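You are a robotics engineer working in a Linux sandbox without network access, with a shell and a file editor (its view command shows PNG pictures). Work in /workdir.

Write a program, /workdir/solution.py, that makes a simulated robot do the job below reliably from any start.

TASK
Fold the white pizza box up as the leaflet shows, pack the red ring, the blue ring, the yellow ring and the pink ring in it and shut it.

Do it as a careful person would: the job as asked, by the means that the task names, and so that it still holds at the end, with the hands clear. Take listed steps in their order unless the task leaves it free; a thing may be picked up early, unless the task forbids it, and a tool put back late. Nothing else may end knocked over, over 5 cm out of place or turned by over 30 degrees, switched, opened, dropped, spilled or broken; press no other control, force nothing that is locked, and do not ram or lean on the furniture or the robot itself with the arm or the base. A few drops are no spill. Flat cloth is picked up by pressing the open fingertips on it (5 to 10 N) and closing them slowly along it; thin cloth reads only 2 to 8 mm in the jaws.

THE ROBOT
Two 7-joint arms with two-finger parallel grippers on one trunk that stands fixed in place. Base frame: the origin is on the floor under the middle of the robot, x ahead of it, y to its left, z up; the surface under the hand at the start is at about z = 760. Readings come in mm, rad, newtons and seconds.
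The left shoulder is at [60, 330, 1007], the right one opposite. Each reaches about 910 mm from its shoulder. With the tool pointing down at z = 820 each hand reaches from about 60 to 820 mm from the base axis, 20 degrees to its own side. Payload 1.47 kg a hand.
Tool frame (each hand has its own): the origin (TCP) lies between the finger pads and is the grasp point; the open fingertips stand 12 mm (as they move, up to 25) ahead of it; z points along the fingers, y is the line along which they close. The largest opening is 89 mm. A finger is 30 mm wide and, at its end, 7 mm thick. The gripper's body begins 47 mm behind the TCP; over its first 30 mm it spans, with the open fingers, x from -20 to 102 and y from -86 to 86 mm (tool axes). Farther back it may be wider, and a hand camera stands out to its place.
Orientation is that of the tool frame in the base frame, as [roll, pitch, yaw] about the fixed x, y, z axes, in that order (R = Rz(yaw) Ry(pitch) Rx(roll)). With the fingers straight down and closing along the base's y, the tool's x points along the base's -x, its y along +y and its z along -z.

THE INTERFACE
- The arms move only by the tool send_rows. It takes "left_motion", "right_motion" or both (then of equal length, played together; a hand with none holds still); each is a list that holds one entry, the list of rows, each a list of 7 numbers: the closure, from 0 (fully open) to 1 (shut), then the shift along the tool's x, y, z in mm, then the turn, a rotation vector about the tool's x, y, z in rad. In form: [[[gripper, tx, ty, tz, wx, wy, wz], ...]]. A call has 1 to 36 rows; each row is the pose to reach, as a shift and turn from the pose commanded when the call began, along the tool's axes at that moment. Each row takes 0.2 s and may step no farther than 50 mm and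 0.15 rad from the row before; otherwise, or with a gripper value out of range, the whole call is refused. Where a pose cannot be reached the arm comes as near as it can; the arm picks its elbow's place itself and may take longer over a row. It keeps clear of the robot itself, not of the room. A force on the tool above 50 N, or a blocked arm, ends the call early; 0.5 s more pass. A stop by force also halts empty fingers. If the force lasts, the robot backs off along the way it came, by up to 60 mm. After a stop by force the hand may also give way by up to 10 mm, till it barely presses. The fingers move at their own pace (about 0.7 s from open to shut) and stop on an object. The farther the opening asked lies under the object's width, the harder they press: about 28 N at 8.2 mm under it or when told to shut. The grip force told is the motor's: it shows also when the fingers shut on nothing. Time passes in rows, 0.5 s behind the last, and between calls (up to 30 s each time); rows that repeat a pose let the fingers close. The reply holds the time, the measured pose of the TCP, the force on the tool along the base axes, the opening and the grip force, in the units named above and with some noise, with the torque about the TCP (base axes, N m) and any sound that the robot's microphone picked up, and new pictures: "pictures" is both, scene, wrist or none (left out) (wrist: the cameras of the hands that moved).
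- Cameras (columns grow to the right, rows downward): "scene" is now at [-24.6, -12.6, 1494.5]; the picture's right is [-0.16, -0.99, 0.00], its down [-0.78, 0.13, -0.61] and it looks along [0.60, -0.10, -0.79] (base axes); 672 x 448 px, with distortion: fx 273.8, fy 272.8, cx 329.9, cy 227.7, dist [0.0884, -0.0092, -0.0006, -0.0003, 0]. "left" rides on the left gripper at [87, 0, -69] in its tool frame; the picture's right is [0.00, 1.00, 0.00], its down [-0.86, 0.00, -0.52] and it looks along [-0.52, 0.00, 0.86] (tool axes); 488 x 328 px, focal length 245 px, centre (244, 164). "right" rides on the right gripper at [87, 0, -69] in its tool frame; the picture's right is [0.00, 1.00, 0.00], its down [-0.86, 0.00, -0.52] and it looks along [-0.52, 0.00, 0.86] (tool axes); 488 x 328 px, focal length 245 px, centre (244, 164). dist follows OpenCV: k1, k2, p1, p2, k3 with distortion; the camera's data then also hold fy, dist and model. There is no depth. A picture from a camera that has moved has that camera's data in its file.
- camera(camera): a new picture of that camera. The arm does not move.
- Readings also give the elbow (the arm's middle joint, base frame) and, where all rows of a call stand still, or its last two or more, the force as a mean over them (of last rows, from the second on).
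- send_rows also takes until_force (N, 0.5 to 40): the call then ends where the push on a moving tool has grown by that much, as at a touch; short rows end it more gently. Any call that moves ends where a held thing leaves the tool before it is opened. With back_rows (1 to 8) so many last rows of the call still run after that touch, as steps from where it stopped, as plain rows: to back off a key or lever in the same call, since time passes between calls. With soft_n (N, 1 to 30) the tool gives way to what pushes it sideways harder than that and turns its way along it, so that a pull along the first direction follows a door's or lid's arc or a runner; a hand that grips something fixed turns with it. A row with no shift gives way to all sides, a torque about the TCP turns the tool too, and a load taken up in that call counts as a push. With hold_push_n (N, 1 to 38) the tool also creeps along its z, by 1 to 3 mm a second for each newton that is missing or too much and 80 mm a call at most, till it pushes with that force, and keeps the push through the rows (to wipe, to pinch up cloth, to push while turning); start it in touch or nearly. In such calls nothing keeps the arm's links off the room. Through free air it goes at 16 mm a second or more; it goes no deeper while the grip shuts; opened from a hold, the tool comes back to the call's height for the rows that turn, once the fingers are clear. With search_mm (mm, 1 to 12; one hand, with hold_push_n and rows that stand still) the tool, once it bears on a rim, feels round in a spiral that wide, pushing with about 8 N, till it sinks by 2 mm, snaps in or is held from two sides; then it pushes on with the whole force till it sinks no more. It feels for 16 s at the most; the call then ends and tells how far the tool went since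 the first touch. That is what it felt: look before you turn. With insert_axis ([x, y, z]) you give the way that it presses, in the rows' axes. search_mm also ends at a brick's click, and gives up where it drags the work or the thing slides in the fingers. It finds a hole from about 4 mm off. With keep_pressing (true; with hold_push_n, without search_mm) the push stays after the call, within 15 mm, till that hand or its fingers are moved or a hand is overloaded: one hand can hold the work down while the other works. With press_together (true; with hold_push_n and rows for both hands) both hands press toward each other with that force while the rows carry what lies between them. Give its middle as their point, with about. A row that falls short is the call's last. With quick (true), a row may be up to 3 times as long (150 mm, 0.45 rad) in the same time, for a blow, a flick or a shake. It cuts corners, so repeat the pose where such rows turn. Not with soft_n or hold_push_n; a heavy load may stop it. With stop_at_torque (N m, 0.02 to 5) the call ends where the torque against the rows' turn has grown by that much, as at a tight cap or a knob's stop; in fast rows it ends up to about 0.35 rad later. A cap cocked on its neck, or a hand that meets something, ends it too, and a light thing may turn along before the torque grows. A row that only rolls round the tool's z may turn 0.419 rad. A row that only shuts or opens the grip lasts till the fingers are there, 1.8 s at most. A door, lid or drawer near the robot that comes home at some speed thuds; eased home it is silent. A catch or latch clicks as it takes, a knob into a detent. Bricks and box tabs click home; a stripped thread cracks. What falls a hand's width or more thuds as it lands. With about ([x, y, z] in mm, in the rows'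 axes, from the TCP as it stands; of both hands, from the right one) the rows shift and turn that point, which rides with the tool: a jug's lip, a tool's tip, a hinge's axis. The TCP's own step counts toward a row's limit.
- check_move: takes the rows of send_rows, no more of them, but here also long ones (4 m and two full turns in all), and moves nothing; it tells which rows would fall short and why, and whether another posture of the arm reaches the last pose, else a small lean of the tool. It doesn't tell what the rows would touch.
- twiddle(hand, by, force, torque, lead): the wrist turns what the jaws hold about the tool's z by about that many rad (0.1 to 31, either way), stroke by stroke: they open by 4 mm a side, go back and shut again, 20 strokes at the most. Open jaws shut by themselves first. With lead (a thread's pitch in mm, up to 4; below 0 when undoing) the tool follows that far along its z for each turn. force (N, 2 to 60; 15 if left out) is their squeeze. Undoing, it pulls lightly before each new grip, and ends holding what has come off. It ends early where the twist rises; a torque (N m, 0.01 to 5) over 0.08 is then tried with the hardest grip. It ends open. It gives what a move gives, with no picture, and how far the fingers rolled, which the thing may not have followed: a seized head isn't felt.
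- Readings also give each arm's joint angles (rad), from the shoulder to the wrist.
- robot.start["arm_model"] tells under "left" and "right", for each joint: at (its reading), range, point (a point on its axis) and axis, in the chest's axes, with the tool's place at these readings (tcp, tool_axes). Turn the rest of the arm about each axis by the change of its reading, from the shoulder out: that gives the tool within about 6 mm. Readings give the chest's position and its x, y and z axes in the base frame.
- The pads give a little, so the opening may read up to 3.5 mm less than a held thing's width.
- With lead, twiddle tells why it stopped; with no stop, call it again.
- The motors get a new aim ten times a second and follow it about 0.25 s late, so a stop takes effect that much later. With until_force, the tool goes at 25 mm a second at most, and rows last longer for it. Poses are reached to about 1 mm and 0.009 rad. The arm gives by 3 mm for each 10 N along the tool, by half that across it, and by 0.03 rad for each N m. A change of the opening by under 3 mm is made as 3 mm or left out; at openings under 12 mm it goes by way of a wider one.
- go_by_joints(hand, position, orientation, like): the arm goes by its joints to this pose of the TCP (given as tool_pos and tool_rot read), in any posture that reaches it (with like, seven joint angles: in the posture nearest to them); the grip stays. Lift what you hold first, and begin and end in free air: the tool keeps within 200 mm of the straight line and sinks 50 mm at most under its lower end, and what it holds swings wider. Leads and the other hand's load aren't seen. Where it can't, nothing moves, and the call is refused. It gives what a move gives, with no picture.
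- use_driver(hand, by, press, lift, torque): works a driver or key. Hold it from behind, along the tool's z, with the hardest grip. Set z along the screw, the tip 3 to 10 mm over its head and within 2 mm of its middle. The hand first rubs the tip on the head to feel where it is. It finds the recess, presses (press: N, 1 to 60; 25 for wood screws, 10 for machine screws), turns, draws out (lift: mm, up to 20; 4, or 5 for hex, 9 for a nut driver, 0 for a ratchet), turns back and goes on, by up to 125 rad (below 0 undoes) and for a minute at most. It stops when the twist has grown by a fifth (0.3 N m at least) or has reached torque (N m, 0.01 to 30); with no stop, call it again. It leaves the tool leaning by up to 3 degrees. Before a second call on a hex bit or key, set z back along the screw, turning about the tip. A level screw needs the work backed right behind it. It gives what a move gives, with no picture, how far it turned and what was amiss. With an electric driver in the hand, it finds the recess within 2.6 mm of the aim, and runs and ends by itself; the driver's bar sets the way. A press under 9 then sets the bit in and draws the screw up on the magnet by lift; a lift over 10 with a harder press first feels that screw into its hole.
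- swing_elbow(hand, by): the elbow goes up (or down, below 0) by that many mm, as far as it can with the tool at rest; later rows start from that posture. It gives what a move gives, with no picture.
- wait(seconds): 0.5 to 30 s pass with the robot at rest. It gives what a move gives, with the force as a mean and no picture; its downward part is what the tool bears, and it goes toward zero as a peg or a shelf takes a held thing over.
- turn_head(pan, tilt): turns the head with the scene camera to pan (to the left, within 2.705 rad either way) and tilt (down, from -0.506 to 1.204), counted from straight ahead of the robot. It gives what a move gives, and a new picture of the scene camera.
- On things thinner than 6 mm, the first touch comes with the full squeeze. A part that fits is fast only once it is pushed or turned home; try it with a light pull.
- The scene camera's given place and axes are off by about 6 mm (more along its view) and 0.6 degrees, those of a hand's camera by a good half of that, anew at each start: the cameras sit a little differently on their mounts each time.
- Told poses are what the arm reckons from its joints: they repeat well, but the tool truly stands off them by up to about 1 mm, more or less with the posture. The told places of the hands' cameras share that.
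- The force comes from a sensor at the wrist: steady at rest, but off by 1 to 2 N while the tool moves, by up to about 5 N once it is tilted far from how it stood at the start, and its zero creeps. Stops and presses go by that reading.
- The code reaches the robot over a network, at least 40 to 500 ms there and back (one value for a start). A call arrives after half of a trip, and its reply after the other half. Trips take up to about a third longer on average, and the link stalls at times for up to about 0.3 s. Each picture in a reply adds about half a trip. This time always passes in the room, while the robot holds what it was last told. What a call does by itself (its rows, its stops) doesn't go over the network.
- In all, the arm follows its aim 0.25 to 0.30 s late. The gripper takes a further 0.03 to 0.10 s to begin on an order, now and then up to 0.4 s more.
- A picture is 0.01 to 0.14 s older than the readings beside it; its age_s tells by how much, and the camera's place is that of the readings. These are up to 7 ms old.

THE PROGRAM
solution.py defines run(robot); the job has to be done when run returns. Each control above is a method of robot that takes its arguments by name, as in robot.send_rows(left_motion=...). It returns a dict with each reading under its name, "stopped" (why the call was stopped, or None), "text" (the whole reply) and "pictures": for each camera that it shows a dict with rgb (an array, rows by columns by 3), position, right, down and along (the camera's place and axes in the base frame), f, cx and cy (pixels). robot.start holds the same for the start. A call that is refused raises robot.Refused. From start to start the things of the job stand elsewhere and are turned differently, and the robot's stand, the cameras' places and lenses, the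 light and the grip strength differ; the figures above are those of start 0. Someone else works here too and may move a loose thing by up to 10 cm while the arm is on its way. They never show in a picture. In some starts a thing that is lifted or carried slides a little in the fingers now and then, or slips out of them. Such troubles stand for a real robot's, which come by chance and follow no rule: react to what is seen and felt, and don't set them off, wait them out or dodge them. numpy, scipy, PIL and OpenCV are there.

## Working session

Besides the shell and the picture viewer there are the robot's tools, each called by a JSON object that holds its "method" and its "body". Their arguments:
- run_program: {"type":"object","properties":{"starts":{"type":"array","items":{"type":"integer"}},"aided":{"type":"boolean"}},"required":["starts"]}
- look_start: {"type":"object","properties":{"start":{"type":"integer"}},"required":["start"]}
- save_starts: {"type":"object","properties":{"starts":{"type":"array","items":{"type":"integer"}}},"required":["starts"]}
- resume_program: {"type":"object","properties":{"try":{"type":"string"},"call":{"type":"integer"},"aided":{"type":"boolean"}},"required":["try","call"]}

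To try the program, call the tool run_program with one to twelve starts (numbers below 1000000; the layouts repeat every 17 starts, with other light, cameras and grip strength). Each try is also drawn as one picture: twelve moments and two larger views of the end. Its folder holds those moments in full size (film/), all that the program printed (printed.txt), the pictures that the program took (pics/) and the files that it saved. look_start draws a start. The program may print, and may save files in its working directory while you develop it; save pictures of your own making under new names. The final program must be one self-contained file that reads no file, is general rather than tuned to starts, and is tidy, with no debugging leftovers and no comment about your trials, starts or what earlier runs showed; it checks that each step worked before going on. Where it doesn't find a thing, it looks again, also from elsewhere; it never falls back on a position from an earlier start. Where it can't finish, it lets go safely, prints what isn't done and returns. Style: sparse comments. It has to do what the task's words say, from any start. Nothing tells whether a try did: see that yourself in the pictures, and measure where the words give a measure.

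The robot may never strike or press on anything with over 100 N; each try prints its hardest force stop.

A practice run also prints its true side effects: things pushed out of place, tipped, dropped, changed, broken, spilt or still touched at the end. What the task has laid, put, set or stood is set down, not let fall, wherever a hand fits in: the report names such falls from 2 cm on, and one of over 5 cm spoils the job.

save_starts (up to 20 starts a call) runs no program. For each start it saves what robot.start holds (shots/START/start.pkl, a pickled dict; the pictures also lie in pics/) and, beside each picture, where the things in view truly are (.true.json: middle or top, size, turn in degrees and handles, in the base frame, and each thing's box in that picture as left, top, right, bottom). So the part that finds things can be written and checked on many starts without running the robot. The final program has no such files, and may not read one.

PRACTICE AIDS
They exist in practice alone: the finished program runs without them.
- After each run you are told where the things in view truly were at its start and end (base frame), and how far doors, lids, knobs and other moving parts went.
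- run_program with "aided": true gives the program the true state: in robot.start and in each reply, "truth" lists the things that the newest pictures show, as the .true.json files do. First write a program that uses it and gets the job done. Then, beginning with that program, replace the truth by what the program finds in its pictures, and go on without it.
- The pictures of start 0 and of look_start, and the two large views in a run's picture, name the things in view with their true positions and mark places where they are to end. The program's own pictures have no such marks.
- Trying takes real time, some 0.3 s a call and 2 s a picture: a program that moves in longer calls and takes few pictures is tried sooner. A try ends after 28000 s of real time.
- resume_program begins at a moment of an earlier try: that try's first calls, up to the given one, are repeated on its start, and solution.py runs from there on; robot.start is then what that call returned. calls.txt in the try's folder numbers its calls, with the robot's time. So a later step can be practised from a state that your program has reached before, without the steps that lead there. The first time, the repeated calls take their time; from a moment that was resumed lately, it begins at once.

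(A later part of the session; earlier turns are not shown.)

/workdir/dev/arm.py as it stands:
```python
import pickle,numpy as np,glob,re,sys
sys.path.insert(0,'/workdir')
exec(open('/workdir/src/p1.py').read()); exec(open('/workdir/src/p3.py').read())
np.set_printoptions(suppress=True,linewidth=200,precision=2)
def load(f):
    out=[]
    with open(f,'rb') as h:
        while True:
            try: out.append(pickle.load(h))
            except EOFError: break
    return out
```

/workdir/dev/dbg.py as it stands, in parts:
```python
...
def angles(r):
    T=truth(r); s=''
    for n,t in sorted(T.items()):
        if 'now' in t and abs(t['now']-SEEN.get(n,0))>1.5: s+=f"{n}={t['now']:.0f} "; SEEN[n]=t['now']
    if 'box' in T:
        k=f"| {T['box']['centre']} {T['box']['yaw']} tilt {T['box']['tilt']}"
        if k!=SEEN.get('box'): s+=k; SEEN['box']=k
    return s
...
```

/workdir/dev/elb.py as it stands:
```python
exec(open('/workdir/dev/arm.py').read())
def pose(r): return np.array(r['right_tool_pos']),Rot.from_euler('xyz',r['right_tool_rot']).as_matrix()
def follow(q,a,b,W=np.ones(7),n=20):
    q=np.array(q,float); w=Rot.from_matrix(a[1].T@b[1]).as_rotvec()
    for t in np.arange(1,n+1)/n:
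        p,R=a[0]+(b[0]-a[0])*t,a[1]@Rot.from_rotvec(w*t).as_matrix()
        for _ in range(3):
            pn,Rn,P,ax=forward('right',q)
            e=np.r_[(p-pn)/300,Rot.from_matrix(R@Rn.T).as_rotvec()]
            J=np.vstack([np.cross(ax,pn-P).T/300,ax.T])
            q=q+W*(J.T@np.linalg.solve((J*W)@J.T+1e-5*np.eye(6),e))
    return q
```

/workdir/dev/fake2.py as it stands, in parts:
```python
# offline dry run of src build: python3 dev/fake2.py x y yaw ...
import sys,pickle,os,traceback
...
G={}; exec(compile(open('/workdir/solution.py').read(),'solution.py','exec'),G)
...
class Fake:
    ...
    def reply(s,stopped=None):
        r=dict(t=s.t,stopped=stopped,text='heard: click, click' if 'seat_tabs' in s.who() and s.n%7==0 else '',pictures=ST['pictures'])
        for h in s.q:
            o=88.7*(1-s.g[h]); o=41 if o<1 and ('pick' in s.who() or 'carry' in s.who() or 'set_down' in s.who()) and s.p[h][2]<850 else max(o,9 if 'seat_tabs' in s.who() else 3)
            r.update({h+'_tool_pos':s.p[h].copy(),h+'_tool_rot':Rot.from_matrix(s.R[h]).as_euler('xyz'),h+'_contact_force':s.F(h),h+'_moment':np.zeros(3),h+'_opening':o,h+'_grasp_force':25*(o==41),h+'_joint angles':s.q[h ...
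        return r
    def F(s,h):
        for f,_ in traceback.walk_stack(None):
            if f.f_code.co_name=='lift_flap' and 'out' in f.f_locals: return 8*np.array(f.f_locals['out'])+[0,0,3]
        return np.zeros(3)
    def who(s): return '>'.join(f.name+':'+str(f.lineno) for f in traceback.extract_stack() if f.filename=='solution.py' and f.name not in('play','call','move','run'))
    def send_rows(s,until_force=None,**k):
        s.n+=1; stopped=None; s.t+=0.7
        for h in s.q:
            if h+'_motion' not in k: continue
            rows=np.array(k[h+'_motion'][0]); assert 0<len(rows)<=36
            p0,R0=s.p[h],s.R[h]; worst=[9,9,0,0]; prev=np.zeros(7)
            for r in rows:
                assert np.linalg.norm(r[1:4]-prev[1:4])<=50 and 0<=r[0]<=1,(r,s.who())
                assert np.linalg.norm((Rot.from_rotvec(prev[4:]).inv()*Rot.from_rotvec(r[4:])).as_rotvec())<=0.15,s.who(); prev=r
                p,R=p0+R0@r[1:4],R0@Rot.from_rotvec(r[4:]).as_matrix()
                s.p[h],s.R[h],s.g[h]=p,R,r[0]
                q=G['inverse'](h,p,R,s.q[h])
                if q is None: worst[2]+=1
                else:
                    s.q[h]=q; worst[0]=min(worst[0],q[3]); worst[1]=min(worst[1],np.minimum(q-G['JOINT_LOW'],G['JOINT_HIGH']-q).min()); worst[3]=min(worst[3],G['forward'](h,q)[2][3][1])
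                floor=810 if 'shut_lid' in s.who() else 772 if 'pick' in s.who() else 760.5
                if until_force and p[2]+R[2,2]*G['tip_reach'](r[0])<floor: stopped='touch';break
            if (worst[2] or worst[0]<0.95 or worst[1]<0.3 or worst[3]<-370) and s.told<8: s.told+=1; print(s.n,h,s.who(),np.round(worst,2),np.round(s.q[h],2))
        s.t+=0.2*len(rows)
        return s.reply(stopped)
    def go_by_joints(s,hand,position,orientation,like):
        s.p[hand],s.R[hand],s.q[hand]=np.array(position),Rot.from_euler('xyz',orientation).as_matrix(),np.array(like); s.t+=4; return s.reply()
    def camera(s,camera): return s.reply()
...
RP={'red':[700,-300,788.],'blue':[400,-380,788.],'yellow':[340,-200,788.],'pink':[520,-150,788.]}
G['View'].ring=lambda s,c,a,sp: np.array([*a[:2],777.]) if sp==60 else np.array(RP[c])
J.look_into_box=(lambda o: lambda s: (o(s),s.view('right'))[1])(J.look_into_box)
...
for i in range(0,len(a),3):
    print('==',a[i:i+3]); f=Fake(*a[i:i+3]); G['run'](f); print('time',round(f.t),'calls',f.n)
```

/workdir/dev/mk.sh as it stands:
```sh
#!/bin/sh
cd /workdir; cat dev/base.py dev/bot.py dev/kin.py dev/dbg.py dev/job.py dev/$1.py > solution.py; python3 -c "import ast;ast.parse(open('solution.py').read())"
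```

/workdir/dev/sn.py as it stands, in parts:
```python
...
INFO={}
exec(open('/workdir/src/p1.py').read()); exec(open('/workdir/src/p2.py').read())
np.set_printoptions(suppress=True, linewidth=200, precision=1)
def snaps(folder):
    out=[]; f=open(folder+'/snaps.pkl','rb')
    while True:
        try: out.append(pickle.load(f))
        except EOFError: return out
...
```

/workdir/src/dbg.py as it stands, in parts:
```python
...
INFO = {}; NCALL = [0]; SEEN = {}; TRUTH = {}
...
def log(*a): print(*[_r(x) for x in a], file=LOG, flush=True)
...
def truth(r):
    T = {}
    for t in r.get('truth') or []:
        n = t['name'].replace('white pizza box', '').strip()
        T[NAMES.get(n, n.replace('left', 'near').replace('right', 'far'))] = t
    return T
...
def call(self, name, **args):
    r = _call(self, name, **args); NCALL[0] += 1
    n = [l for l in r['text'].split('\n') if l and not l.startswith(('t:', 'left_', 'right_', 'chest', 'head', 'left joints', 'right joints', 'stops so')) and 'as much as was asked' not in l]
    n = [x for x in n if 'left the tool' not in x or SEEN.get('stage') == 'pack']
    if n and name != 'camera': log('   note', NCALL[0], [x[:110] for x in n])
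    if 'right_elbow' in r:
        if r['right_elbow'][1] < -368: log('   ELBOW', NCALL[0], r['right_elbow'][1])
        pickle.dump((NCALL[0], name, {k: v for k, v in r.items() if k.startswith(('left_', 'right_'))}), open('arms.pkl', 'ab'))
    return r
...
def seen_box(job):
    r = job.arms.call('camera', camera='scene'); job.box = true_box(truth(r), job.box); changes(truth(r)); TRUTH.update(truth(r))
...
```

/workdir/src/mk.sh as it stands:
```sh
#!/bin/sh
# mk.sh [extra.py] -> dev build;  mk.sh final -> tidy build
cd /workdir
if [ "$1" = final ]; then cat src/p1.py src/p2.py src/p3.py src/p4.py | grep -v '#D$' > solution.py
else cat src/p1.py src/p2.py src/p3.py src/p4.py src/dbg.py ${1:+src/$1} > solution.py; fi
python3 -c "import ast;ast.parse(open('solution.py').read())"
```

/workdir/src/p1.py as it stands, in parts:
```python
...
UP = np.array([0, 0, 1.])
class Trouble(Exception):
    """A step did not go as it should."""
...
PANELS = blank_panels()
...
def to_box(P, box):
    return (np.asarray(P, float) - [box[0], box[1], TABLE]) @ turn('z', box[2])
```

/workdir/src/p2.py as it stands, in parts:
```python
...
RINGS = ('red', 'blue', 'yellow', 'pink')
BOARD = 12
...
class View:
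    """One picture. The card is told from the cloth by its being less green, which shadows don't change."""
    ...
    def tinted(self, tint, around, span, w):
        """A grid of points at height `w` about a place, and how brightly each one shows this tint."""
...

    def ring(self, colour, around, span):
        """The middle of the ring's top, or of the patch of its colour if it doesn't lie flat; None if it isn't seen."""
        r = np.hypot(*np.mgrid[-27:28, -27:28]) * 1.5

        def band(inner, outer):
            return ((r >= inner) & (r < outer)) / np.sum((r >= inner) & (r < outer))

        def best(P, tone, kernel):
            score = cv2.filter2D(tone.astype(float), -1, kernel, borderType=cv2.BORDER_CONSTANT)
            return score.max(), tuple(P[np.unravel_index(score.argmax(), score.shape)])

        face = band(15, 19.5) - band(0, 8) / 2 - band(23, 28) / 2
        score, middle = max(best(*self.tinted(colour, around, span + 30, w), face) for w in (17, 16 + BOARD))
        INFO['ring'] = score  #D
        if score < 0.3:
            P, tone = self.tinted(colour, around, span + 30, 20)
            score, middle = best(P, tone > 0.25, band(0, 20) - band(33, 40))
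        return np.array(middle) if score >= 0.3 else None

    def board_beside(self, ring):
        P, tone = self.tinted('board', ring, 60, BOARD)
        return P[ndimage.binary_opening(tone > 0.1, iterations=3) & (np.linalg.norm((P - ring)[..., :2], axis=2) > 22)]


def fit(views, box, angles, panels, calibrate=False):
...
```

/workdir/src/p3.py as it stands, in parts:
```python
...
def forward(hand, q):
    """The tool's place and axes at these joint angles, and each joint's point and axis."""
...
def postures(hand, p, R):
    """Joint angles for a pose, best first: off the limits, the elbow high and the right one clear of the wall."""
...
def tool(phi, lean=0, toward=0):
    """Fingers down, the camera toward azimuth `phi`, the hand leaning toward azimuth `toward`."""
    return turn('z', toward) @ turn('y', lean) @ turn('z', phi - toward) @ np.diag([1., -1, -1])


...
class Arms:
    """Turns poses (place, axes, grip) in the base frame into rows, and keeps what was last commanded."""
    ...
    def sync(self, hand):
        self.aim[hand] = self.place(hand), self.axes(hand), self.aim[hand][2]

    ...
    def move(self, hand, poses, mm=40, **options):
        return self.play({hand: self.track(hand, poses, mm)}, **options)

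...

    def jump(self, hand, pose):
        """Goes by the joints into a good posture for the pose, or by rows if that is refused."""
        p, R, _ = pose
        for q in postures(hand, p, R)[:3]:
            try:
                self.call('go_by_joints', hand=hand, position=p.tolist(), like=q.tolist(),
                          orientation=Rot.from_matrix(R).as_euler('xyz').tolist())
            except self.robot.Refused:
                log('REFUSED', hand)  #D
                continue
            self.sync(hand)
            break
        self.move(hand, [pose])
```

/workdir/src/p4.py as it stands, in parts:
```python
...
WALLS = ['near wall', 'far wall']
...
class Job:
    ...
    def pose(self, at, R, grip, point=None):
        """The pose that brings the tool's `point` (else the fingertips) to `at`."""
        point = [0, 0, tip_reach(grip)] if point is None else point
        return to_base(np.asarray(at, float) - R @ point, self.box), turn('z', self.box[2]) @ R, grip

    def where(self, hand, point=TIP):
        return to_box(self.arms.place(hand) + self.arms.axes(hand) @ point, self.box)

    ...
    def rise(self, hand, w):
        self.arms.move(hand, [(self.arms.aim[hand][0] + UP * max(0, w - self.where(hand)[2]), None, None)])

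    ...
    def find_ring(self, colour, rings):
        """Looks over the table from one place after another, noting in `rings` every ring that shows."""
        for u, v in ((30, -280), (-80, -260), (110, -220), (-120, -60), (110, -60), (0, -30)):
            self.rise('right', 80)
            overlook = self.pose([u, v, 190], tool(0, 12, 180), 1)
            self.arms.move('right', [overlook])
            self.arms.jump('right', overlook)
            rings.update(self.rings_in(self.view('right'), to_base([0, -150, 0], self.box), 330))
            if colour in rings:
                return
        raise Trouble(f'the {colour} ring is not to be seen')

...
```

```bash
cd /workdir && python3 - <<'E'
s=open('src/p4.py').read()
old="""        for u, v in ((30, -280), (-80, -260), (110, -220), (-120, -60), (110, -60), (0, -30)):
            self.rise('right', 80)
            overlook = self.pose([u, v, 190], tool(0, 12, 180), 1)
            self.arms.move('right', [overlook])
            self.arms.jump('right', overlook)
            rings.update("""
new="""        for i, (u, v) in enumerate(((30, -280), (-80, -260), (110, -220), (-120, -60), (110, -60), (0, -30))):
            self.rise('right', 80)
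            self.arms.move('right', [self.pose([u, v, 190], tool(0, 12, 180), 1)])
            if i == 0:
                self.arms.square_shoulder('right')
            rings.update("""
assert old in s
open('src/p4.py','w').write(s.replace(old,new))
s=open('src/p3.py').read()
old=s[s.index("    def jump(self"):]
new='''    def jump(self, hand, pose, choices=None):
        """Goes by the joints into a good posture for the pose, or by rows if that is refused."""
        p, R, _ = pose
        for q in choices or postures(hand, p, R)[:3]:
            try:
                self.call('go_by_joints', hand=hand, position=p.tolist(), like=q.tolist(),
                          orientation=Rot.from_matrix(R).as_euler('xyz').tolist())
            except self.robot.Refused:
                log('REFUSED', hand)  #D
                continue
            self.sync(hand)
            break
        self.move(hand, [pose])

    def square_shoulder(self, hand):
        """Turns the upright upper arm's first joint ahead, so that the elbow stays off the wall in near and far reaches."""
        q = np.array(self.last[hand + '_joint angles'], float)
        q[[0, 2]] = 0.12, q[0] + q[2] - 0.12
        self.jump(hand, self.aim[hand], [q])

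'''
open('src/p3.py','w').write(s.replace(old,new))
s=open('src/dbg.py').read()
s=s.replace("""        if r['right_elbow'][1] < -368: log('   ELBOW', NCALL[0], r['right_elbow'][1])""","""        _, _, P_, A_ = forward('right', r['right_joint angles'])
        if -P_[3][1] + 90 * A_[3][1] > 445 and NCALL[0] > 3: log('   ELBOW', NCALL[0], -P_[3][1] + 90 * A_[3][1])""")
s=s.replace("'stops so'))","'stops so', 'hardest press'))")
open('src/dbg.py','w').write(s)
s=open('dev/fake2.py').read()
s=s.replace("floor=810 if 'shut_lid' in s.who()","floor=810 if 'shut_lid' in s.who() or ('lock_front' in s.who() and 'hold' in s.who())")
s=s.replace("worst[3]=min(worst[3],G['forward'](h,q)[2][3][1])","F=G['forward'](h,q); worst[3]=min(worst[3],F[2][3][1]-90*F[3][3][1]); s.most=min(getattr(s,'most',0),worst[3] if s.n>6 else 0)").replace("worst[3]<-370","worst[3]<-440")
s=s.replace("np.array(like); s.t+=4","np.array(like); s.q[hand]=G['inverse'](hand,s.p[hand],s.R[hand],s.q[hand]); s.t+=4").replace("'calls',f.n)","'calls',f.n,'most',f.most)")
open('dev/fake2.py','w').write(s)
E
src/mk.sh && python3 dev/fake2.py 520 50 0 495 100 -4 600 0 3 600 100 3 544 25 -3| tail -45 | cut -c1-200
```

```text
== [520.0, 50.0, 0.0]
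Gave up: the tabs did not click home. Not done: lock the front wall, fold the wings and the tuck, raise the lid, pack the rings, shut the lid.
91 left clear_hands:1047>back_away:526 [2.37 0.26 0.   0.  ] [ 1.97 -0.27 -1.2   2.37 -0.89  0.52  2.8 ]
time 249 calls 91 most -412.8447742780007
== [495.0, 100.0, -4.0]
74 left lock_front:788>hold:585 [2.25 0.25 0.   0.  ] [ 0.78  0.07 -0.25  2.55 -0.97 -0.    2.8 ]
75 left lock_front:788>hold:586>touch:529 [2.51 0.06 0.   0.  ] [ 0.83  0.12 -0.32  2.51 -1.18 -0.03  3.  ]
76 left lock_front:788>hold:591 [2.51 0.06 0.   0.  ] [ 0.83  0.12 -0.32  2.51 -1.18 -0.03  3.  ]
77 left lock_front:790>let_go:597 [2.53 0.21 0.   0.  ] [ 0.73 -0.   -0.13  2.55 -0.57  0.09  2.45]
79 left lock_front:788>hold:585 [2.55 0.24 0.   0.  ] [ 0.72  0.07 -0.19  2.55 -0.99  0.    2.81]
80 left lock_front:788>hold:586>touch:529 [2.51 0.04 0.   0.  ] [ 0.77  0.12 -0.26  2.51 -1.2  -0.03  3.01]
81 left lock_front:788>hold:591 [2.51 0.04 0.   0.  ] [ 0.77  0.12 -0.26  2.51 -1.2  -0.03  3.01]
82 left lock_front:790>let_go:597 [2.53 0.19 0.   0.  ] [ 0.68 -0.   -0.08  2.55 -0.57  0.09  2.45]
Gave up: the tabs did not click home. Not done: lock the front wall, fold the wings and the tuck, raise the lid, pack the rings, shut the lid.
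time 249 calls 91 most -388.5379335155547
== [600.0, 0.0, 3.0]
Gave up: the tabs did not click home. Not done: lock the front wall, fold the wings and the tuck, raise the lid, pack the rings, shut the lid.
time 259 calls 95 most -398.93630761910657
== [600.0, 100.0, 3.0]
Gave up: the tabs did not click home. Not done: lock the front wall, fold the wings and the tuck, raise the lid, pack the rings, shut the lid.
95 left clear_hands:1047>back_away:526 [2.41 0.25 0.   0.  ] [ 1.8  -0.35 -1.11  2.42 -0.96  0.54  2.81]
time 259 calls 95 most -365.85271579843425
== [544.0, 25.0, -3.0]
Gave up: the tabs did not click home. Not done: lock the front wall, fold the wings and the tuck, raise the lid, pack the rings, shut the lid.
95 left clear_hands:1047>back_away:526 [2.36 0.21 0.   0.  ] [ 2.84  0.19 -2.05  2.41  0.01  0.32  2.13]
time 257 calls 95 most -413.62434755416945
```

```bash
cd /workdir && sed -i "s/9 if 'seat_tabs' in s.who() else 3/9 if 'lock_front' in s.who() else 3/" dev/fake2.py && python3 dev/fake2.py 520 50 0 495 100 -4 600 0 3 600 100 3 544 25 -3| tail -45 | cut -c1-200
```

```text
== [520.0, 50.0, 0.0]
157 right pack:1145>pack:964>pick:908 [   1.57    0.57    0.   -447.34] [ 0.2  -0.36 -0.34  2.59 -0.15  0.9  -0.02]
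158 right pack:1145>pack:964>pick:908 [   2.62    0.5     0.   -445.02] [ 0.22 -0.24 -0.37  2.66 -0.13  0.71 -0.05]
159 right pack:1145>pack:964>pick:918 [   2.66    0.5     0.   -442.03] [ 0.22 -0.24 -0.37  2.66 -0.13  0.71 -0.05]
160 right pack:1145>pack:964>pick:919 [   2.66    0.46    0.   -441.49] [ 0.24 -0.06 -0.39  2.7  -0.05  0.5  -0.11]
162 right pack:1145>pack:966>carry:938 [   1.65    0.48    0.   -443.29] [ 0.72  0.59  0.05  1.68 -0.04  0.87  1.57]
167 right pack:1145>pack:964>pick:908 [   1.82    0.46    0.   -455.62] [ 0.5  -0.47 -0.06  2.7  -0.04  0.92  0.46]
168 right pack:1145>pack:964>pick:908 [   2.74    0.39    0.   -448.67] [ 0.5  -0.35 -0.07  2.77 -0.04  0.72  0.46]
169 right pack:1145>pack:964>pick:918 [   2.77    0.39    0.   -440.  ] [ 0.5  -0.35 -0.07  2.77 -0.04  0.72  0.46]
time 548 calls 212 most -455.6202356178972
== [495.0, 100.0, -4.0]
157 right pack:1145>pack:964>pick:908 [   1.48    0.57    0.   -443.46] [ 0.17 -0.35 -0.31  2.59 -0.13  0.89 -0.04]
158 right pack:1145>pack:964>pick:908 [   2.63    0.5     0.   -441.6 ] [ 0.18 -0.24 -0.33  2.66 -0.12  0.71 -0.06]
162 right pack:1145>pack:966>carry:938 [   1.54    0.48    0.   -440.24] [ 0.76  0.66  0.12  1.57 -0.09  0.92  1.76]
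167 right pack:1145>pack:964>pick:908 [   1.71    0.46    0.   -449.84] [ 0.45 -0.47 -0.02  2.7  -0.01  0.92  0.44]
168 right pack:1145>pack:964>pick:908 [   2.74    0.39    0.   -443.32] [ 0.45 -0.35 -0.02  2.77 -0.01  0.72  0.44]
time 550 calls 212 most -449.8444365802381
== [600.0, 0.0, 3.0]
158 right pack:1145>pack:964>pick:908 [   1.71    0.57    0.   -453.3 ] [ 0.26 -0.36 -0.4   2.59 -0.18  0.9  -0.  ]
159 right pack:1145>pack:964>pick:908 [   2.62    0.5     0.   -450.3 ] [ 0.27 -0.25 -0.43  2.66 -0.16  0.72 -0.03]
160 right pack:1145>pack:964>pick:918 [   2.66    0.5     0.   -446.43] [ 0.27 -0.25 -0.43  2.66 -0.16  0.72 -0.03]
161 right pack:1145>pack:964>pick:919 [   2.66    0.46    0.   -445.73] [ 0.3  -0.06 -0.46  2.7  -0.06  0.5  -0.1 ]
163 right pack:1145>pack:966>carry:938 [   1.8     0.48    0.   -448.03] [ 0.71  0.5  -0.03  1.83  0.02  0.81  1.4 ]
168 right pack:1145>pack:964>pick:908 [   1.96    0.46    0.   -463.19] [ 0.56 -0.47 -0.13  2.7  -0.07  0.92  0.49]
169 right pack:1145>pack:964>pick:908 [   2.74    0.39    0.   -455.71] [ 0.56 -0.36 -0.14  2.77 -0.07  0.73  0.49]
170 right pack:1145>pack:964>pick:918 [   2.77    0.39    0.   -446.32] [ 0.56 -0.36 -0.14  2.77 -0.07  0.73  0.49]
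time 549 calls 213 most -463.18565321674515
== [600.0, 100.0, 3.0]
158 right pack:1145>pack:964>pick:908 [   1.34    0.57    0.   -442.29] [ 0.16 -0.35 -0.3   2.59 -0.13  0.89 -0.04]
159 right pack:1145>pack:964>pick:908 [   2.63    0.5     0.   -440.57] [ 0.16 -0.24 -0.32  2.66 -0.11  0.71 -0.06]
168 right pack:1145>pack:964>pick:908 [   1.62    0.46    0.   -450.47] [ 0.46 -0.47 -0.02  2.7  -0.01  0.92  0.44]
169 right pack:1145>pack:964>pick:908 [   2.74    0.39    0.   -443.9 ] [ 0.46 -0.35 -0.02  2.77 -0.01  0.72  0.44]
time 553 calls 213 most -450.4697920777902
== [544.0, 25.0, -3.0]
158 right pack:1145>pack:964>pick:908 [   1.67    0.57    0.   -451.2 ] [ 0.24 -0.36 -0.38  2.59 -0.17  0.9  -0.01]
159 right pack:1145>pack:964>pick:908 [   2.62    0.5     0.   -448.44] [ 0.25 -0.24 -0.41  2.66 -0.15  0.72 -0.03]
160 right pack:1145>pack:964>pick:918 [   2.66    0.5     0.   -444.88] [ 0.25 -0.24 -0.41  2.66 -0.15  0.72 -0.03]
161 right pack:1145>pack:964>pick:919 [   2.66    0.46    0.   -444.23] [ 0.28 -0.06 -0.44  2.7  -0.06  0.5  -0.11]
163 right pack:1145>pack:966>carry:938 [   1.74    0.48    0.   -446.36] [ 0.72  0.54  0.02  1.77 -0.01  0.83  1.58]
168 right pack:1145>pack:964>pick:908 [   1.89    0.46    0.   -460.07] [ 0.54 -0.47 -0.1   2.7  -0.06  0.92  0.48]
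169 right pack:1145>pack:964>pick:908 [   2.74    0.39    0.   -452.81] [ 0.54 -0.36 -0.11  2.77 -0.06  0.73  0.48]
170 right pack:1145>pack:964>pick:918 [   2.77    0.39    0.   -443.71] [ 0.54 -0.36 -0.11  2.77 -0.06  0.73  0.48]
time 549 calls 213 most -460.06836787836323
```

```bash
cd /workdir && sed -i 's/q\[\[0, 2\]\] = 0.12, q\[0\] + q\[2\] - 0.12/q[[0, 2]] = 0, q[0] + q[2]/' src/p3.py && src/mk.sh && sed -i "s/^G\['View'\].ring=/if os.environ.get('RP'): RP=dict(zip(RP,[[*x,788.] for x in eval(os.environ['RP'])]))\nG['View'].ring=/" dev/fake2.py
for rp in "[(700,-300),(400,-380),(340,-200),(520,-150)]" "[(706,-229),(649,-167),(644,-287),(586,-225)]" "[(368,-177),(338,-257),(448,-206),(418,-286)]" "[(469,-345),(543,-303),(427,-271),(501,-229)]" "[(700,-320),(620,-350),(640,-330),(560,-360)]"; do echo $rp; RP=$rp python3 dev/fake2.py 495 100 -4 600 100 3 544 25 -3| grep most; done
```

```text
[(700,-300),(400,-380),(340,-200),(520,-150)]
time 550 calls 212 most -433.867773549644
time 553 calls 213 most -434.4445243812374
time 549 calls 213 most -443.62866226022237
[(706,-229),(649,-167),(644,-287),(586,-225)]
time 549 calls 212 most -424.2420363872429
time 551 calls 213 most -420.63440159102726
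time 548 calls 213 most -427.3255905255414
[(368,-177),(338,-257),(448,-206),(418,-286)]
time 548 calls 212 most -424.2420363872429
time 553 calls 213 most -421.59891078443076
time 548 calls 213 most -427.3255905255414
[(469,-345),(543,-303),(427,-271),(501,-229)]
time 550 calls 212 most -430.81045807485066
time 553 calls 213 most -432.2627298373651
time 548 calls 213 most -427.3255905255414
[(700,-320),(620,-350),(640,-330),(560,-360)]
time 554 calls 212 most -447.017820412428
time 557 calls 213 most -446.1317054958376
time 553 calls 213 most -437.06063041520525
```

```bash
cd /workdir && sed -n '/== pack/,/== shut/p' runs/042_start19/log.txt | grep -v ELBOW | tail -18 | cut -c1-220; sed -n '/== pack/,/== shut/p' runs/042_start33/log.txt | grep -v ELBOW | tail -9 | cut -c1-220; grep -h "^shut" runs/042_*/log.txt | cut -c1-80; grep -h "^185" runs/042_*/log.txt | cut -c1-80
```

```text
yellow 110 [510.2, -227.4, 788.0] [512.0, -229.0, 780.0]
yellow 60 [510.7, -228.4, 788.0] [512.0, -229.0, 780.0]
grip 0.0 16.3 [54.2, -328.2, 14.0] 41.3 27.8
   note 213 ['stopped in row 15 (right hand): the held thing left the tool; the commanded pose is now the measured one']
TROUBLE the arm was stopped: stopped in row 15 (right hand): the held thing left the tool; the commanded pose is now the measured one
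  loc r True 85 87 [0.2, 0.2, 0.2] err [-2.5, 1.2, -0.4] at [490.4, 104.0, -6.1] 
in box {'red': [28.4, 30.2, 17.0], 'blue': [-30.4, 29.9, 17.0]}
yellow 110 [516.8, -17.6, 777.0] [517.0, -18.0, 768.0]
yellow 60 [517.3, -17.1, 777.0] [517.0, -18.0, 768.0]
grip -60.0 17.4 [39.8, -118.5, 2.5] 40.3 27.8
set [30.1, -25.5, 5.4] [0.1, 1.0, 0.4] 40.3
pink 110 [524.8, -144.6, 788.0] [526.0, -145.0, 780.0]
pink 60 [525.3, -144.1, 788.0] [526.0, -145.0, 780.0]
grip 0.0 16.2 [61.7, -243.1, 13.4] 41.3 27.9
set [-29.8, -25.6, 4.2] [0.7, 0.4, 0.2] 40.3
  loc r True 82 87 [0.2, 0.2, 0.2] err [-2.6, 1.1, -0.4] at [490.3, 103.9, -6.1] 
in box {'red': [28.4, 30.2, 17.0], 'blue': [-30.4, 29.9, 17.0], 'yellow': [26.7, -24.3, 17.0], 'pink': [-30.4, -25.9, 17.0]}
== shut the lid 535.1 249
grip 0.0 15.5 [2.9, -382.2, 14.8] 40.0 27.7
set [29.4, -26.1, 6.0] [0.1, -0.9, 0.7] 40.0
pink 110 [439.2, -232.5, 788.0] [439.0, -236.0, 780.0]
pink 60 [439.7, -233.5, 788.0] [439.0, -236.0, 780.0]
grip -75.0 15.4 [-73.2, -343.0, 14.7] 41.2 27.5
set [-28.7, -26.5, 5.9] [0.4, -0.8, 0.6] 41.2
  loc r True 73 87 [0.2, 0.2, 0.2] err [-0.3, 3.4, 0.4] at [509.5, 110.2, 0.4] 
in box {'red': [28.7, 32.8, 17.0], 'blue': [-29.8, 31.7, 17.0], 'yellow': [28.3, -22.7, 17.0], 'pink': [-27.2, -25.3, 17.0]}
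== shut the lid 564.1 243
shut True [38.599998474121094, 176.10000610351562, 160.3000030517578]
shut True [59.599998474121094, 219.39999389648438, 200.8000030517578]
shut True [62.400001525878906, 209.89999389648438, 197.39999389648438]
shut True [40.0, 179.60000610351562, 168.10000610351562]
shut True [32.599998474121094, 161.6999969482422, 146.39999389648438]
shut True [33.70000076293945, 143.3000030517578, 134.39999389648438]
shut True [72.0, 235.6999969482422, 220.60000610351562]
shut True [57.0, 196.3000030517578, 182.89999389648438]
shut True [45.29999923706055, 177.60000610351562, 167.39999389648438]
shut True [52.400001525878906, 185.3000030517578, 171.5]
shut True [46.29999923706055, 179.89999389648438, 169.89999389648438]
shut True [30.899999618530273, 142.8000030517578, 132.89999389648438]
185 [-3.3, 1.6, 7.5] [0.9, 17.9, 50.0]
185 [-0.1, -1.7, 5.5] [1.1, 14.2, 50.2]
185 [-0.7, 0.1, 4.2] [0.5, 19.6, 49.9]
185 [-0.5, 0.6, 4.8] [0.6, 16.2, 49.5]
185 [-1.0, 0.1, 3.8] [0.6, 13.3, 50.4]
185 [-0.8, 0.0, 4.6] [0.7, 16.2, 49.5]
185 [-0.7, 0.3, 4.2] [1.5, 19.7, 50.1]
185 [-0.1, 0.1, 3.5] [1.5, 17.5, 51.6]
185 [-0.3, -0.9, 2.4] [-1.0, 13.5, 51.0]
185 [-2.2, -0.1, 3.3] [-0.2, 17.1, 50.7]
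185 [-1.1, 0.9, 2.9] [-1.8, 12.7, 49.9]
185 [-0.7, -1.0, 2.6] [-0.6, 14.8, 49.6]
```

View /workdir/runs/042_start19/film.png

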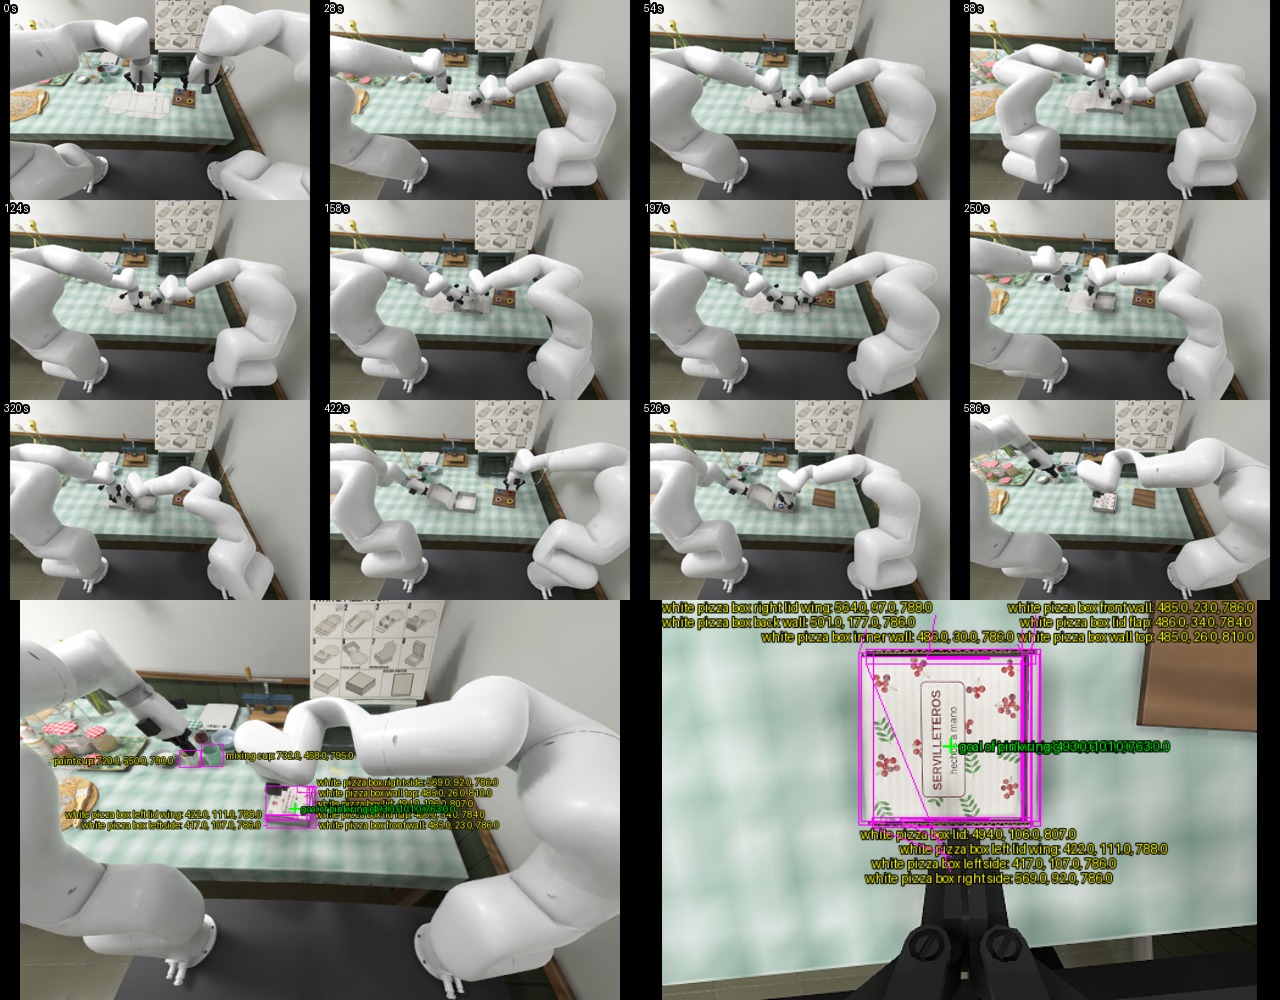

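```bash
cd /workdir
cat > src/x2.py <<'E'
DROPS = [(10, -74), (-20, -100), (20, -58), (30, 12)]
def resume(job, todo):
    global CHEAT
    CHEAT = True
    seen_box(job); job.anchors = [*WALLS, 'front wall', 'ridge']
    job.angles.update({n: 89 for n in PANELS if 'ear' in n})
    job.angles.update({'front wall': 90, 'ridge': 80, 'inner wall': 100, 'near wall': 89, 'far wall': 89, 'back wall': 38, 'near wing': 90, 'far wing': 90, 'tuck': 49})
    job.arms.aim['left'] = (*job.arms.aim['left'][:2], 1); job.arms.aim['right'] = (*job.arms.aim['right'][:2], 1)
    carry, n = job.carry, [0]
    def dropping(u, v, phi):
        n[0] += 1
        if n[0] % 2 == 0 or not DROPS: return carry(u, v, phi)
        a = job.arms; du, dv = DROPS.pop(0)
        a.move('right', [(a.aim['right'][0] + UP * (68 - job.where('right')[2]), None, None), job.pose([du, dv, 68], tool(phi / 2), 1)], 30)
        a.move('right', [(None, None, 0.4)] * 4); a.move('right', [(None, None, 1)] * 4)
        r = a.call('camera', camera='right'); T = truth(r); T.update(truth(a.call('camera', camera='scene')))
        log('DROPPED', du, dv, {k[0]: to_box(x['centre'], job.box).round().tolist() for k, x in T.items() if k.endswith('ring')})
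        raise Trouble('test drop')
    job.carry = dropping
    return todo[6:]
E
src/mk.sh x2.py; grep -n "== pack" runs/042_start29/log.txt; sed -n 179,183p runs/042_start29/calls.txt | cut -c1-150
```

```text
88:== pack the rings 453.3 181
179 451.5 s send_rows
180 453.3 s send_rows
181 453.6 s camera
182 455.0 s send_rows
183 457.5 s send_rows
```

{"method": "resume_program", "body": {"try": "042_start29", "call": 181, "aided": true}}

```text
start 29: the program ran to its end; ended at 792 s after 202 calls; force stops 0; side effects: ring yellow was dropped, not set down; yellow ring was let fall 6 cm into its place; picture: runs/043_start29/film.png
truly, at the start (base frame, mm): white pizza box middle [598.0, 96.0, 761.0], turned 3.0 degrees; red ring middle [528.0, -298.0, 780.0], turned 99.0 degrees; white pizza box inside top [598.0, 98.0, 763.0], turned 3.0 degrees; blue ring middle [516.0, -214.0, 780.0], turned 99.0 degrees; yellow ring middle [444.0, -311.0, 780.0], turned 99.0 degrees; pink ring middle [432.0, -227.0, 780.0], turned 99.0 degrees; napkin ring board middle [480.0, -263.0, 766.0], turned 99.0 degrees; white pizza box left side middle [497.0, 91.0, 761.0], turned to 0.0 degrees (shut 90.0, open 0.0); white pizza box left back ear middle [492.0, 191.0, 761.0], turned to 0.0 degrees (shut 90.0, open 0.0); white pizza box left front ear middle [503.0, -11.0, 761.0], turned to -0.0 degrees (shut 90.0, open 0.0); white pizza box back wall middle [592.0, 197.0, 761.0], turned to -0.0 degrees (shut 90.0, open 0.0); white pizza box front wall middle [603.0, -4.0, 761.0], turned to -0.0 degrees (shut 90.0, open 0.0); white pizza box wall top middle [605.0, -32.0, 761.0], turned to -0.0 degrees (shut 90.0, open 0.0); white pizza box inner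 wall middle [606.0, -59.0, 761.0], turned to -0.0 degrees (shut 90.0, open 0.0); white pizza box left lid wing middle [497.0, 290.0, 761.0], turned to 0.0 degrees (shut 90.0, open 0.0); white pizza box right side middle [698.0, 102.0, 761.0], turned to 0.0 degrees (shut 90.0, open 0.0)
truly, at the end (base frame, mm): white pizza box middle [527.0, 89.0, 761.0], turned 3.0 degrees; white pizza box inside top [527.0, 91.0, 763.0], turned 3.0 degrees; blue ring middle [494.0, 117.0, 771.0], turned 108.0 degrees; pink ring middle [498.0, 62.0, 771.0], turned 162.0 degrees; white pizza box lid middle [526.0, 96.0, 807.0], turned to 94.6 degrees (shut 90.0, open 0.0); white pizza box left lid wing middle [455.0, 89.0, 788.0], turned to 90.6 degrees (shut 90.0, open 0.0); white pizza box left side middle [450.0, 84.0, 786.0], turned to 89.6 degrees (shut 90.0, open 0.0); white pizza box wall top middle [531.0, 15.0, 810.0], turned to 83.1 degrees (shut 90.0, open 0.0); white pizza box left front ear middle [484.0, 13.0, 786.0], turned to 89.6 degrees (shut 90.0, open 0.0); white pizza box left back ear middle [473.0, 159.0, 786.0], turned to 89.6 degrees (shut 90.0, open 0.0); white pizza box inner wall middle [531.0, 19.0, 787.0], turned to 96.0 degrees (shut 90.0, open 0.0); white pizza box lid flap middle [530.0, 24.0, 785.0], turned to 85.1 degrees (shut 90.0, open 0.0); white pizza box front wall middle [531.0, 12.0, 786.0], turned to 89.4 degrees (shut 90.0, open 0.0); white pizza box back wall middle [522.0, 166.0, 786.0], turned to 87.5 degrees (shut 90.0, open 0.0); white pizza box right front ear middle [578.0, 18.0, 786.0], turned to 89.6 degrees (shut 90.0, open 0.0); white pizza box right lid wing middle [598.0, 98.0, 788.0], turned to 90.6 degrees (shut 90.0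, open 0.0)
truly, parts that move: white pizza box left side turns from 90 (shut) to 0 (open) degrees: 0 at the start, 0 to 146.6 on the way, 89.6 at the end; white pizza box left back ear turns from 90 (shut) to 0 (open) degrees: 0 at the start, -27.9 to 148.4 on the way, 89.6 at the end; white pizza box left front ear turns from 90 (shut) to 0 (open) degrees: -0 at the start, -27.9 to 149 on the way, 89.6 at the end; white pizza box back wall turns from 90 (shut) to 0 (open) degrees: -0 at the start, -0.2 to 90.5 on the way, 87.5 at the end; white pizza box front wall turns from 90 (shut) to 0 (open) degrees: -0 at the start, -0 to 90.8 on the way, 89.4 at the end; white pizza box wall top turns from 90 (shut) to 0 (open) degrees: -0 at the start, -0 to 98.2 on the way, 83.1 at the end; white pizza box inner wall turns from 90 (shut) to 0 (open) degrees: -0 at the start, -0 to 107.5 on the way, 96 at the end; white pizza box left lid wing turns from 90 (shut) to 0 (open) degrees: 0 at the start, 0 to 154.7 on the way, 90.6 at the end
```

```bash
cd /workdir && sed 's/, /,/g; s/\.0,/,/g; s/\.0\]/]/g; s/  */ /g' runs/043_start29/log.txt | grep -v "^ loc" | cut -c1-130
```

```text
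== pack the rings 453.6 1
red 110 [529.6,-297.7,788] [528,-298,780]
red 60 [528.6,-298.7,788] [528,-298,780]
grip 0.0 16.4 [-16.6,-388,14.2] 41.2 28.0
DROPPED 10 -74 {'r': [10,-121,8],'b': [-26,-303,20],'y': [-103,-396,20],'p': [-110,-312,20]}
TROUBLE test drop
in box {}
red 110 [549.1,-30.7,788] [542,-30,768]
red 60 [548.1,-36.2,788] [542,-30,768]
grip 0.0 20.3 [16.1,-128.4,15.6] 0.0 22.7
 note 37 ['stopped in row 2 (right hand): the held thing left the tool; the commanded pose is now the measured one']
in box {}
red 110 [549.1,-30.7,788] [542,-30,768]
red 60 [542.1,-31.7,777] [542,-30,768]
grip -60.0 16.9 [9.6,-123.3,1.9] 40.8 27.8
set [30.1,30.3,4.3] [0.1,0.2,0.9] 40.8
blue 110 [516.1,-213.7,788] [516,-214,780]
blue 60 [516.6,-214.7,788] [516,-214,780]
grip 0.0 16.5 [-25.4,-303.7,14.2] 41.2 28.1
DROPPED -20 -100 {'r': [29,31,11],'b': [-19,-101,8],'y': [-103,-396,20],'p': [-110,-312,20]}
TROUBLE test drop
in box {'red': [28.6,30.1,28]}
blue 110 [519.1,-12.7,788] [512,-12,768]
blue 60 [513.6,-13.7,777] [512,-12,768]
grip 75.0 -32.2 [-17.7,-103.7,45.4] 62.4 0.0
in box {'red': [28.6,30.1,28]}
blue 110 [519.1,-12.7,788] [512,-12,768]
blue 60 [518.1,-16.7,788] [512,-12,768]
grip -45.0 -23.6 [-12,-106.4,47.8] 62.4 0.1
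in box {'red': [28.6,30.1,28]}
blue 110 [519.1,-12.7,788] [512,-12,768]
blue 60 [512.1,-13.7,777] [512,-12,768]
grip -75.0 17.2 [-19,-102.4,2.2] 40.0 27.2
set [-30.1,29.9,4.8] [-0,-0.1,0.6] 40.0
yellow 110 [445.6,-311.2,788] [444,-311,780]
yellow 60 [444.6,-310.7,788] [444,-311,780]
grip 0.0 16.3 [-102,-396.2,13.7] 0.0 21.3
in box {'red': [28.6,30.1,28],'blue': [-30,30.1,28]}
yellow 110 [511.6,-299.2,788] [510,-299,780]
yellow 60 [510.6,-298.7,788] [510,-299,780]
grip 0.0 16.3 [-34.5,-386.7,13.9] 41.2 27.6
DROPPED 20 -58 {'r': [29,31,11],'b': [-31,31,11],'y': [18,-15,11],'p': [-110,-312,20]}
TROUBLE test drop
in box {'red': [28.6,30.1,28],'blue': [-30,30.1,28],'yellow': [18.8,-14.5,28]}
pink 110 [432.6,-226.7,788] [432,-227,780]
pink 60 [431.6,-226.2,788] [432,-227,780]
grip -15.0 16.4 [-110.8,-311.9,13.9] 40.8 28.2
set [-29.6,-25,4.8] [0.3,0.1,0.9] 40.8
in box {'red': [28.6,30.1,28],'blue': [-30,30.1,28],'yellow': [18.8,-14.5,28],'pink': [-28.4,-25.6,28]}
== shut the lid 734.5 173
hold [-0.4,-69.1,51.8] [-2.3,0.8,23.3]
ASTRAY right [-4.4,-3.4,-17.8] [0.2,0.5,-0.3]
lever 59.5 [-0.5,0,1.9]
 pushed far front ear=90 tuck=103 [0.3,0,0] 
167 [-1.2,1.6,4.6] [0.4,-1.8,0.3]
173 [-0.8,0.2,4.3] [0.1,-1,-0.6]
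 173 back wall=87 lid=85 tuck=92 [0.3,0,0] 
185 [-0.5,-0.8,4.6] [0.2,11.6,50]
shut True [56.400001525878906,203.89999389648438,169.5]
 end [0,0,0] {'b': [-31,30,11],'p': [-30,-25,11]}
```

```bash
cd /workdir && python3 - <<'E'
s=open('src/p2.py').read()
old=s[s.index("    def ring(self"):s.index("    def board_beside")]
new='''    def ring(self, colour, around, span):
        """The middle of the ring's top, or of the patch of its colour if it doesn't lie flat; None if it isn't seen."""
        r = np.hypot(*np.mgrid[-27:28, -27:28]) * 1.5

        def band(inner, outer):
            return ((r >= inner) & (r < outer)) / np.sum((r >= inner) & (r < outer))

        def best(P, tone, kernel):
            score = cv2.filter2D(tone.astype(float), -1, kernel, borderType=cv2.BORDER_CONSTANT)
            return score.max(), P[np.unravel_index(score.argmax(), score.shape)]

        for w in (16 + BOARD, 17):
            P, tone = self.tinted(colour, around, span + 30, w)
            score, middle = best(P, tone, band(15, 19.5) - band(0, 8) / 2 - band(23, 28) / 2)
            INFO['ring'] = score  #D
            if score < 0.3:
                score, middle = best(P, tone > 0.25, band(0, 20) - band(33, 40))
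            on_board = np.sum(band(24, 36) * (self.tinted('board', middle, 41, BOARD)[1] > 0.1))
            if w > 17: INFO['board'] = on_board  #D
            if on_board > 0.35:
                break
        return middle if score >= 0.3 else None

'''
open('src/p2.py','w').write(s.replace(old,new))
E
cat > dev/rings.py <<'E'
exec(open('/workdir/dev/arm.py').read()); INFO={}; exec(open('/workdir/src/p2.py').read())
import collections
S=collections.defaultdict(list)
for d in sys.argv[1:]:
    for s in load(d+'/snaps.pkl'):
        if s['cam']!='right' or s['tag'] not in('pick','find_ring','look_into_box'): continue
        v=None
        for c in RINGS:
            t=s['T'].get(c+' ring')
            if not t: continue
            t=np.array(t['centre'])
            if s['tag']!='find_ring' and np.linalg.norm((t-s['pic']['position']+[87,0,0])[:2])>110: continue
            v=v or View('right',s['pic'],s['blockers'])
            p=v.ring(c,t,60)
            S[s['tag'],t[2]>776].append((INFO['board'],99 if p is None else np.linalg.norm((p-t)[:2]),0 if p is None else abs(p[2]-t[2]-8)>6,d[5:],s['call'],c))
for k,x in S.items():
    b=np.array([y[:3] for y in x],float); print(k,len(x),'board',np.percentile(b[:,0],[0,5,50,95,100]),'err',np.percentile(b[:,1],[50,95,100]),'wrong',b[:,2].sum(),[y[3:]+(round(y[0],2),round(y[1])) for y in x if y[2] or y[1]>8][:6])
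E
python3 dev/rings.py runs/042_* runs/043_* runs/038_*
```

```text
('find_ring', np.True_) 118 board [0.   0.13 0.81 0.98 1.  ] err [ 3.35 99.   99.  ] wrong 3.0 [('042_start19', 180, 'blue', np.float64(0.22), 2), ('042_start22', 179, 'pink', np.float64(0.31), 3), ('042_start24', 181, 'red', np.float64(0.79), 99), ('042_start26', 184, 'red', np.float64(0.32), 99), ('042_start26', 189, 'red', np.float64(0.0), 99), ('042_start26', 189, 'blue', np.float64(0.13), 99)]
('pick', np.True_) 338 board [0.   0.51 0.79 0.9  0.98] err [ 2.12  6.21 99.  ] wrong 6.0 [('042_start19', 227, 'pink', np.float64(0.0), 99), ('042_start21', 189, 'blue', np.float64(0.25), 3), ('042_start21', 191, 'blue', np.float64(0.28), 5), ('042_start22', 182, 'blue', np.float64(0.34), 2), ('042_start22', 184, 'blue', np.float64(0.33), 2), ('042_start22', 206, 'pink', np.float64(0.23), 2)]
('look_into_box', np.False_) 115 board [0.   0.   0.   0.04 0.06] err [ 3.35 99.   99.  ] wrong 0.0 [('042_start1', 260, 'red', np.float64(0.0), 99), ('042_start1', 260, 'blue', np.float64(0.0), 99), ('042_start1', 260, 'yellow', np.float64(0.0), 99), ('042_start1', 260, 'pink', np.float64(0.0), 99), ('042_start19', 273, 'blue', np.float64(0.02), 99), ('042_start19', 273, 'yellow', np.float64(0.0), 99)]
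('find_ring', np.False_) 22 board [0.   0.   0.   0.   0.02] err [ 6.18 99.   99.  ] wrong 0.0 [('042_start19', 222, 'red', np.float64(0.0), 99), ('042_start26', 247, 'red', np.float64(0.0), 15), ('043_start29', 80, 'red', np.float64(0.0), 99), ('043_start29', 96, 'red', np.float64(0.0), 99), ('043_start29', 112, 'red', np.float64(0.0), 99), ('043_start29', 141, 'red', np.float64(0.0), 99)]
('pick', np.False_) 14 board [0. 0. 0. 0. 0.] err [ 1.5  37.73 99.  ] wrong 0.0 [('038_start2', 238, 'yellow', np.float64(0.0), 99)]
```

```bash
cd /workdir && sed -e "s/>110: continue/>25: continue/; s/not in('pick','find_ring','look_into_box')/!='pick'/; s/\[:6\]/[:8]/" dev/rings.py > /tmp/r2.py && python3 /tmp/r2.py runs/042_* runs/043_* runs/038_* runs/033_* | sed 's/np.float64//g'
```

```text
('pick', np.True_) 198 board [0.64 0.76 0.83 0.9  0.92] err [2.12 3.35 4.74] wrong 0.0 []
('pick', np.False_) 41 board [0.   0.   0.07 0.11 0.11] err [1.5  3.   4.74] wrong 0.0 []
```

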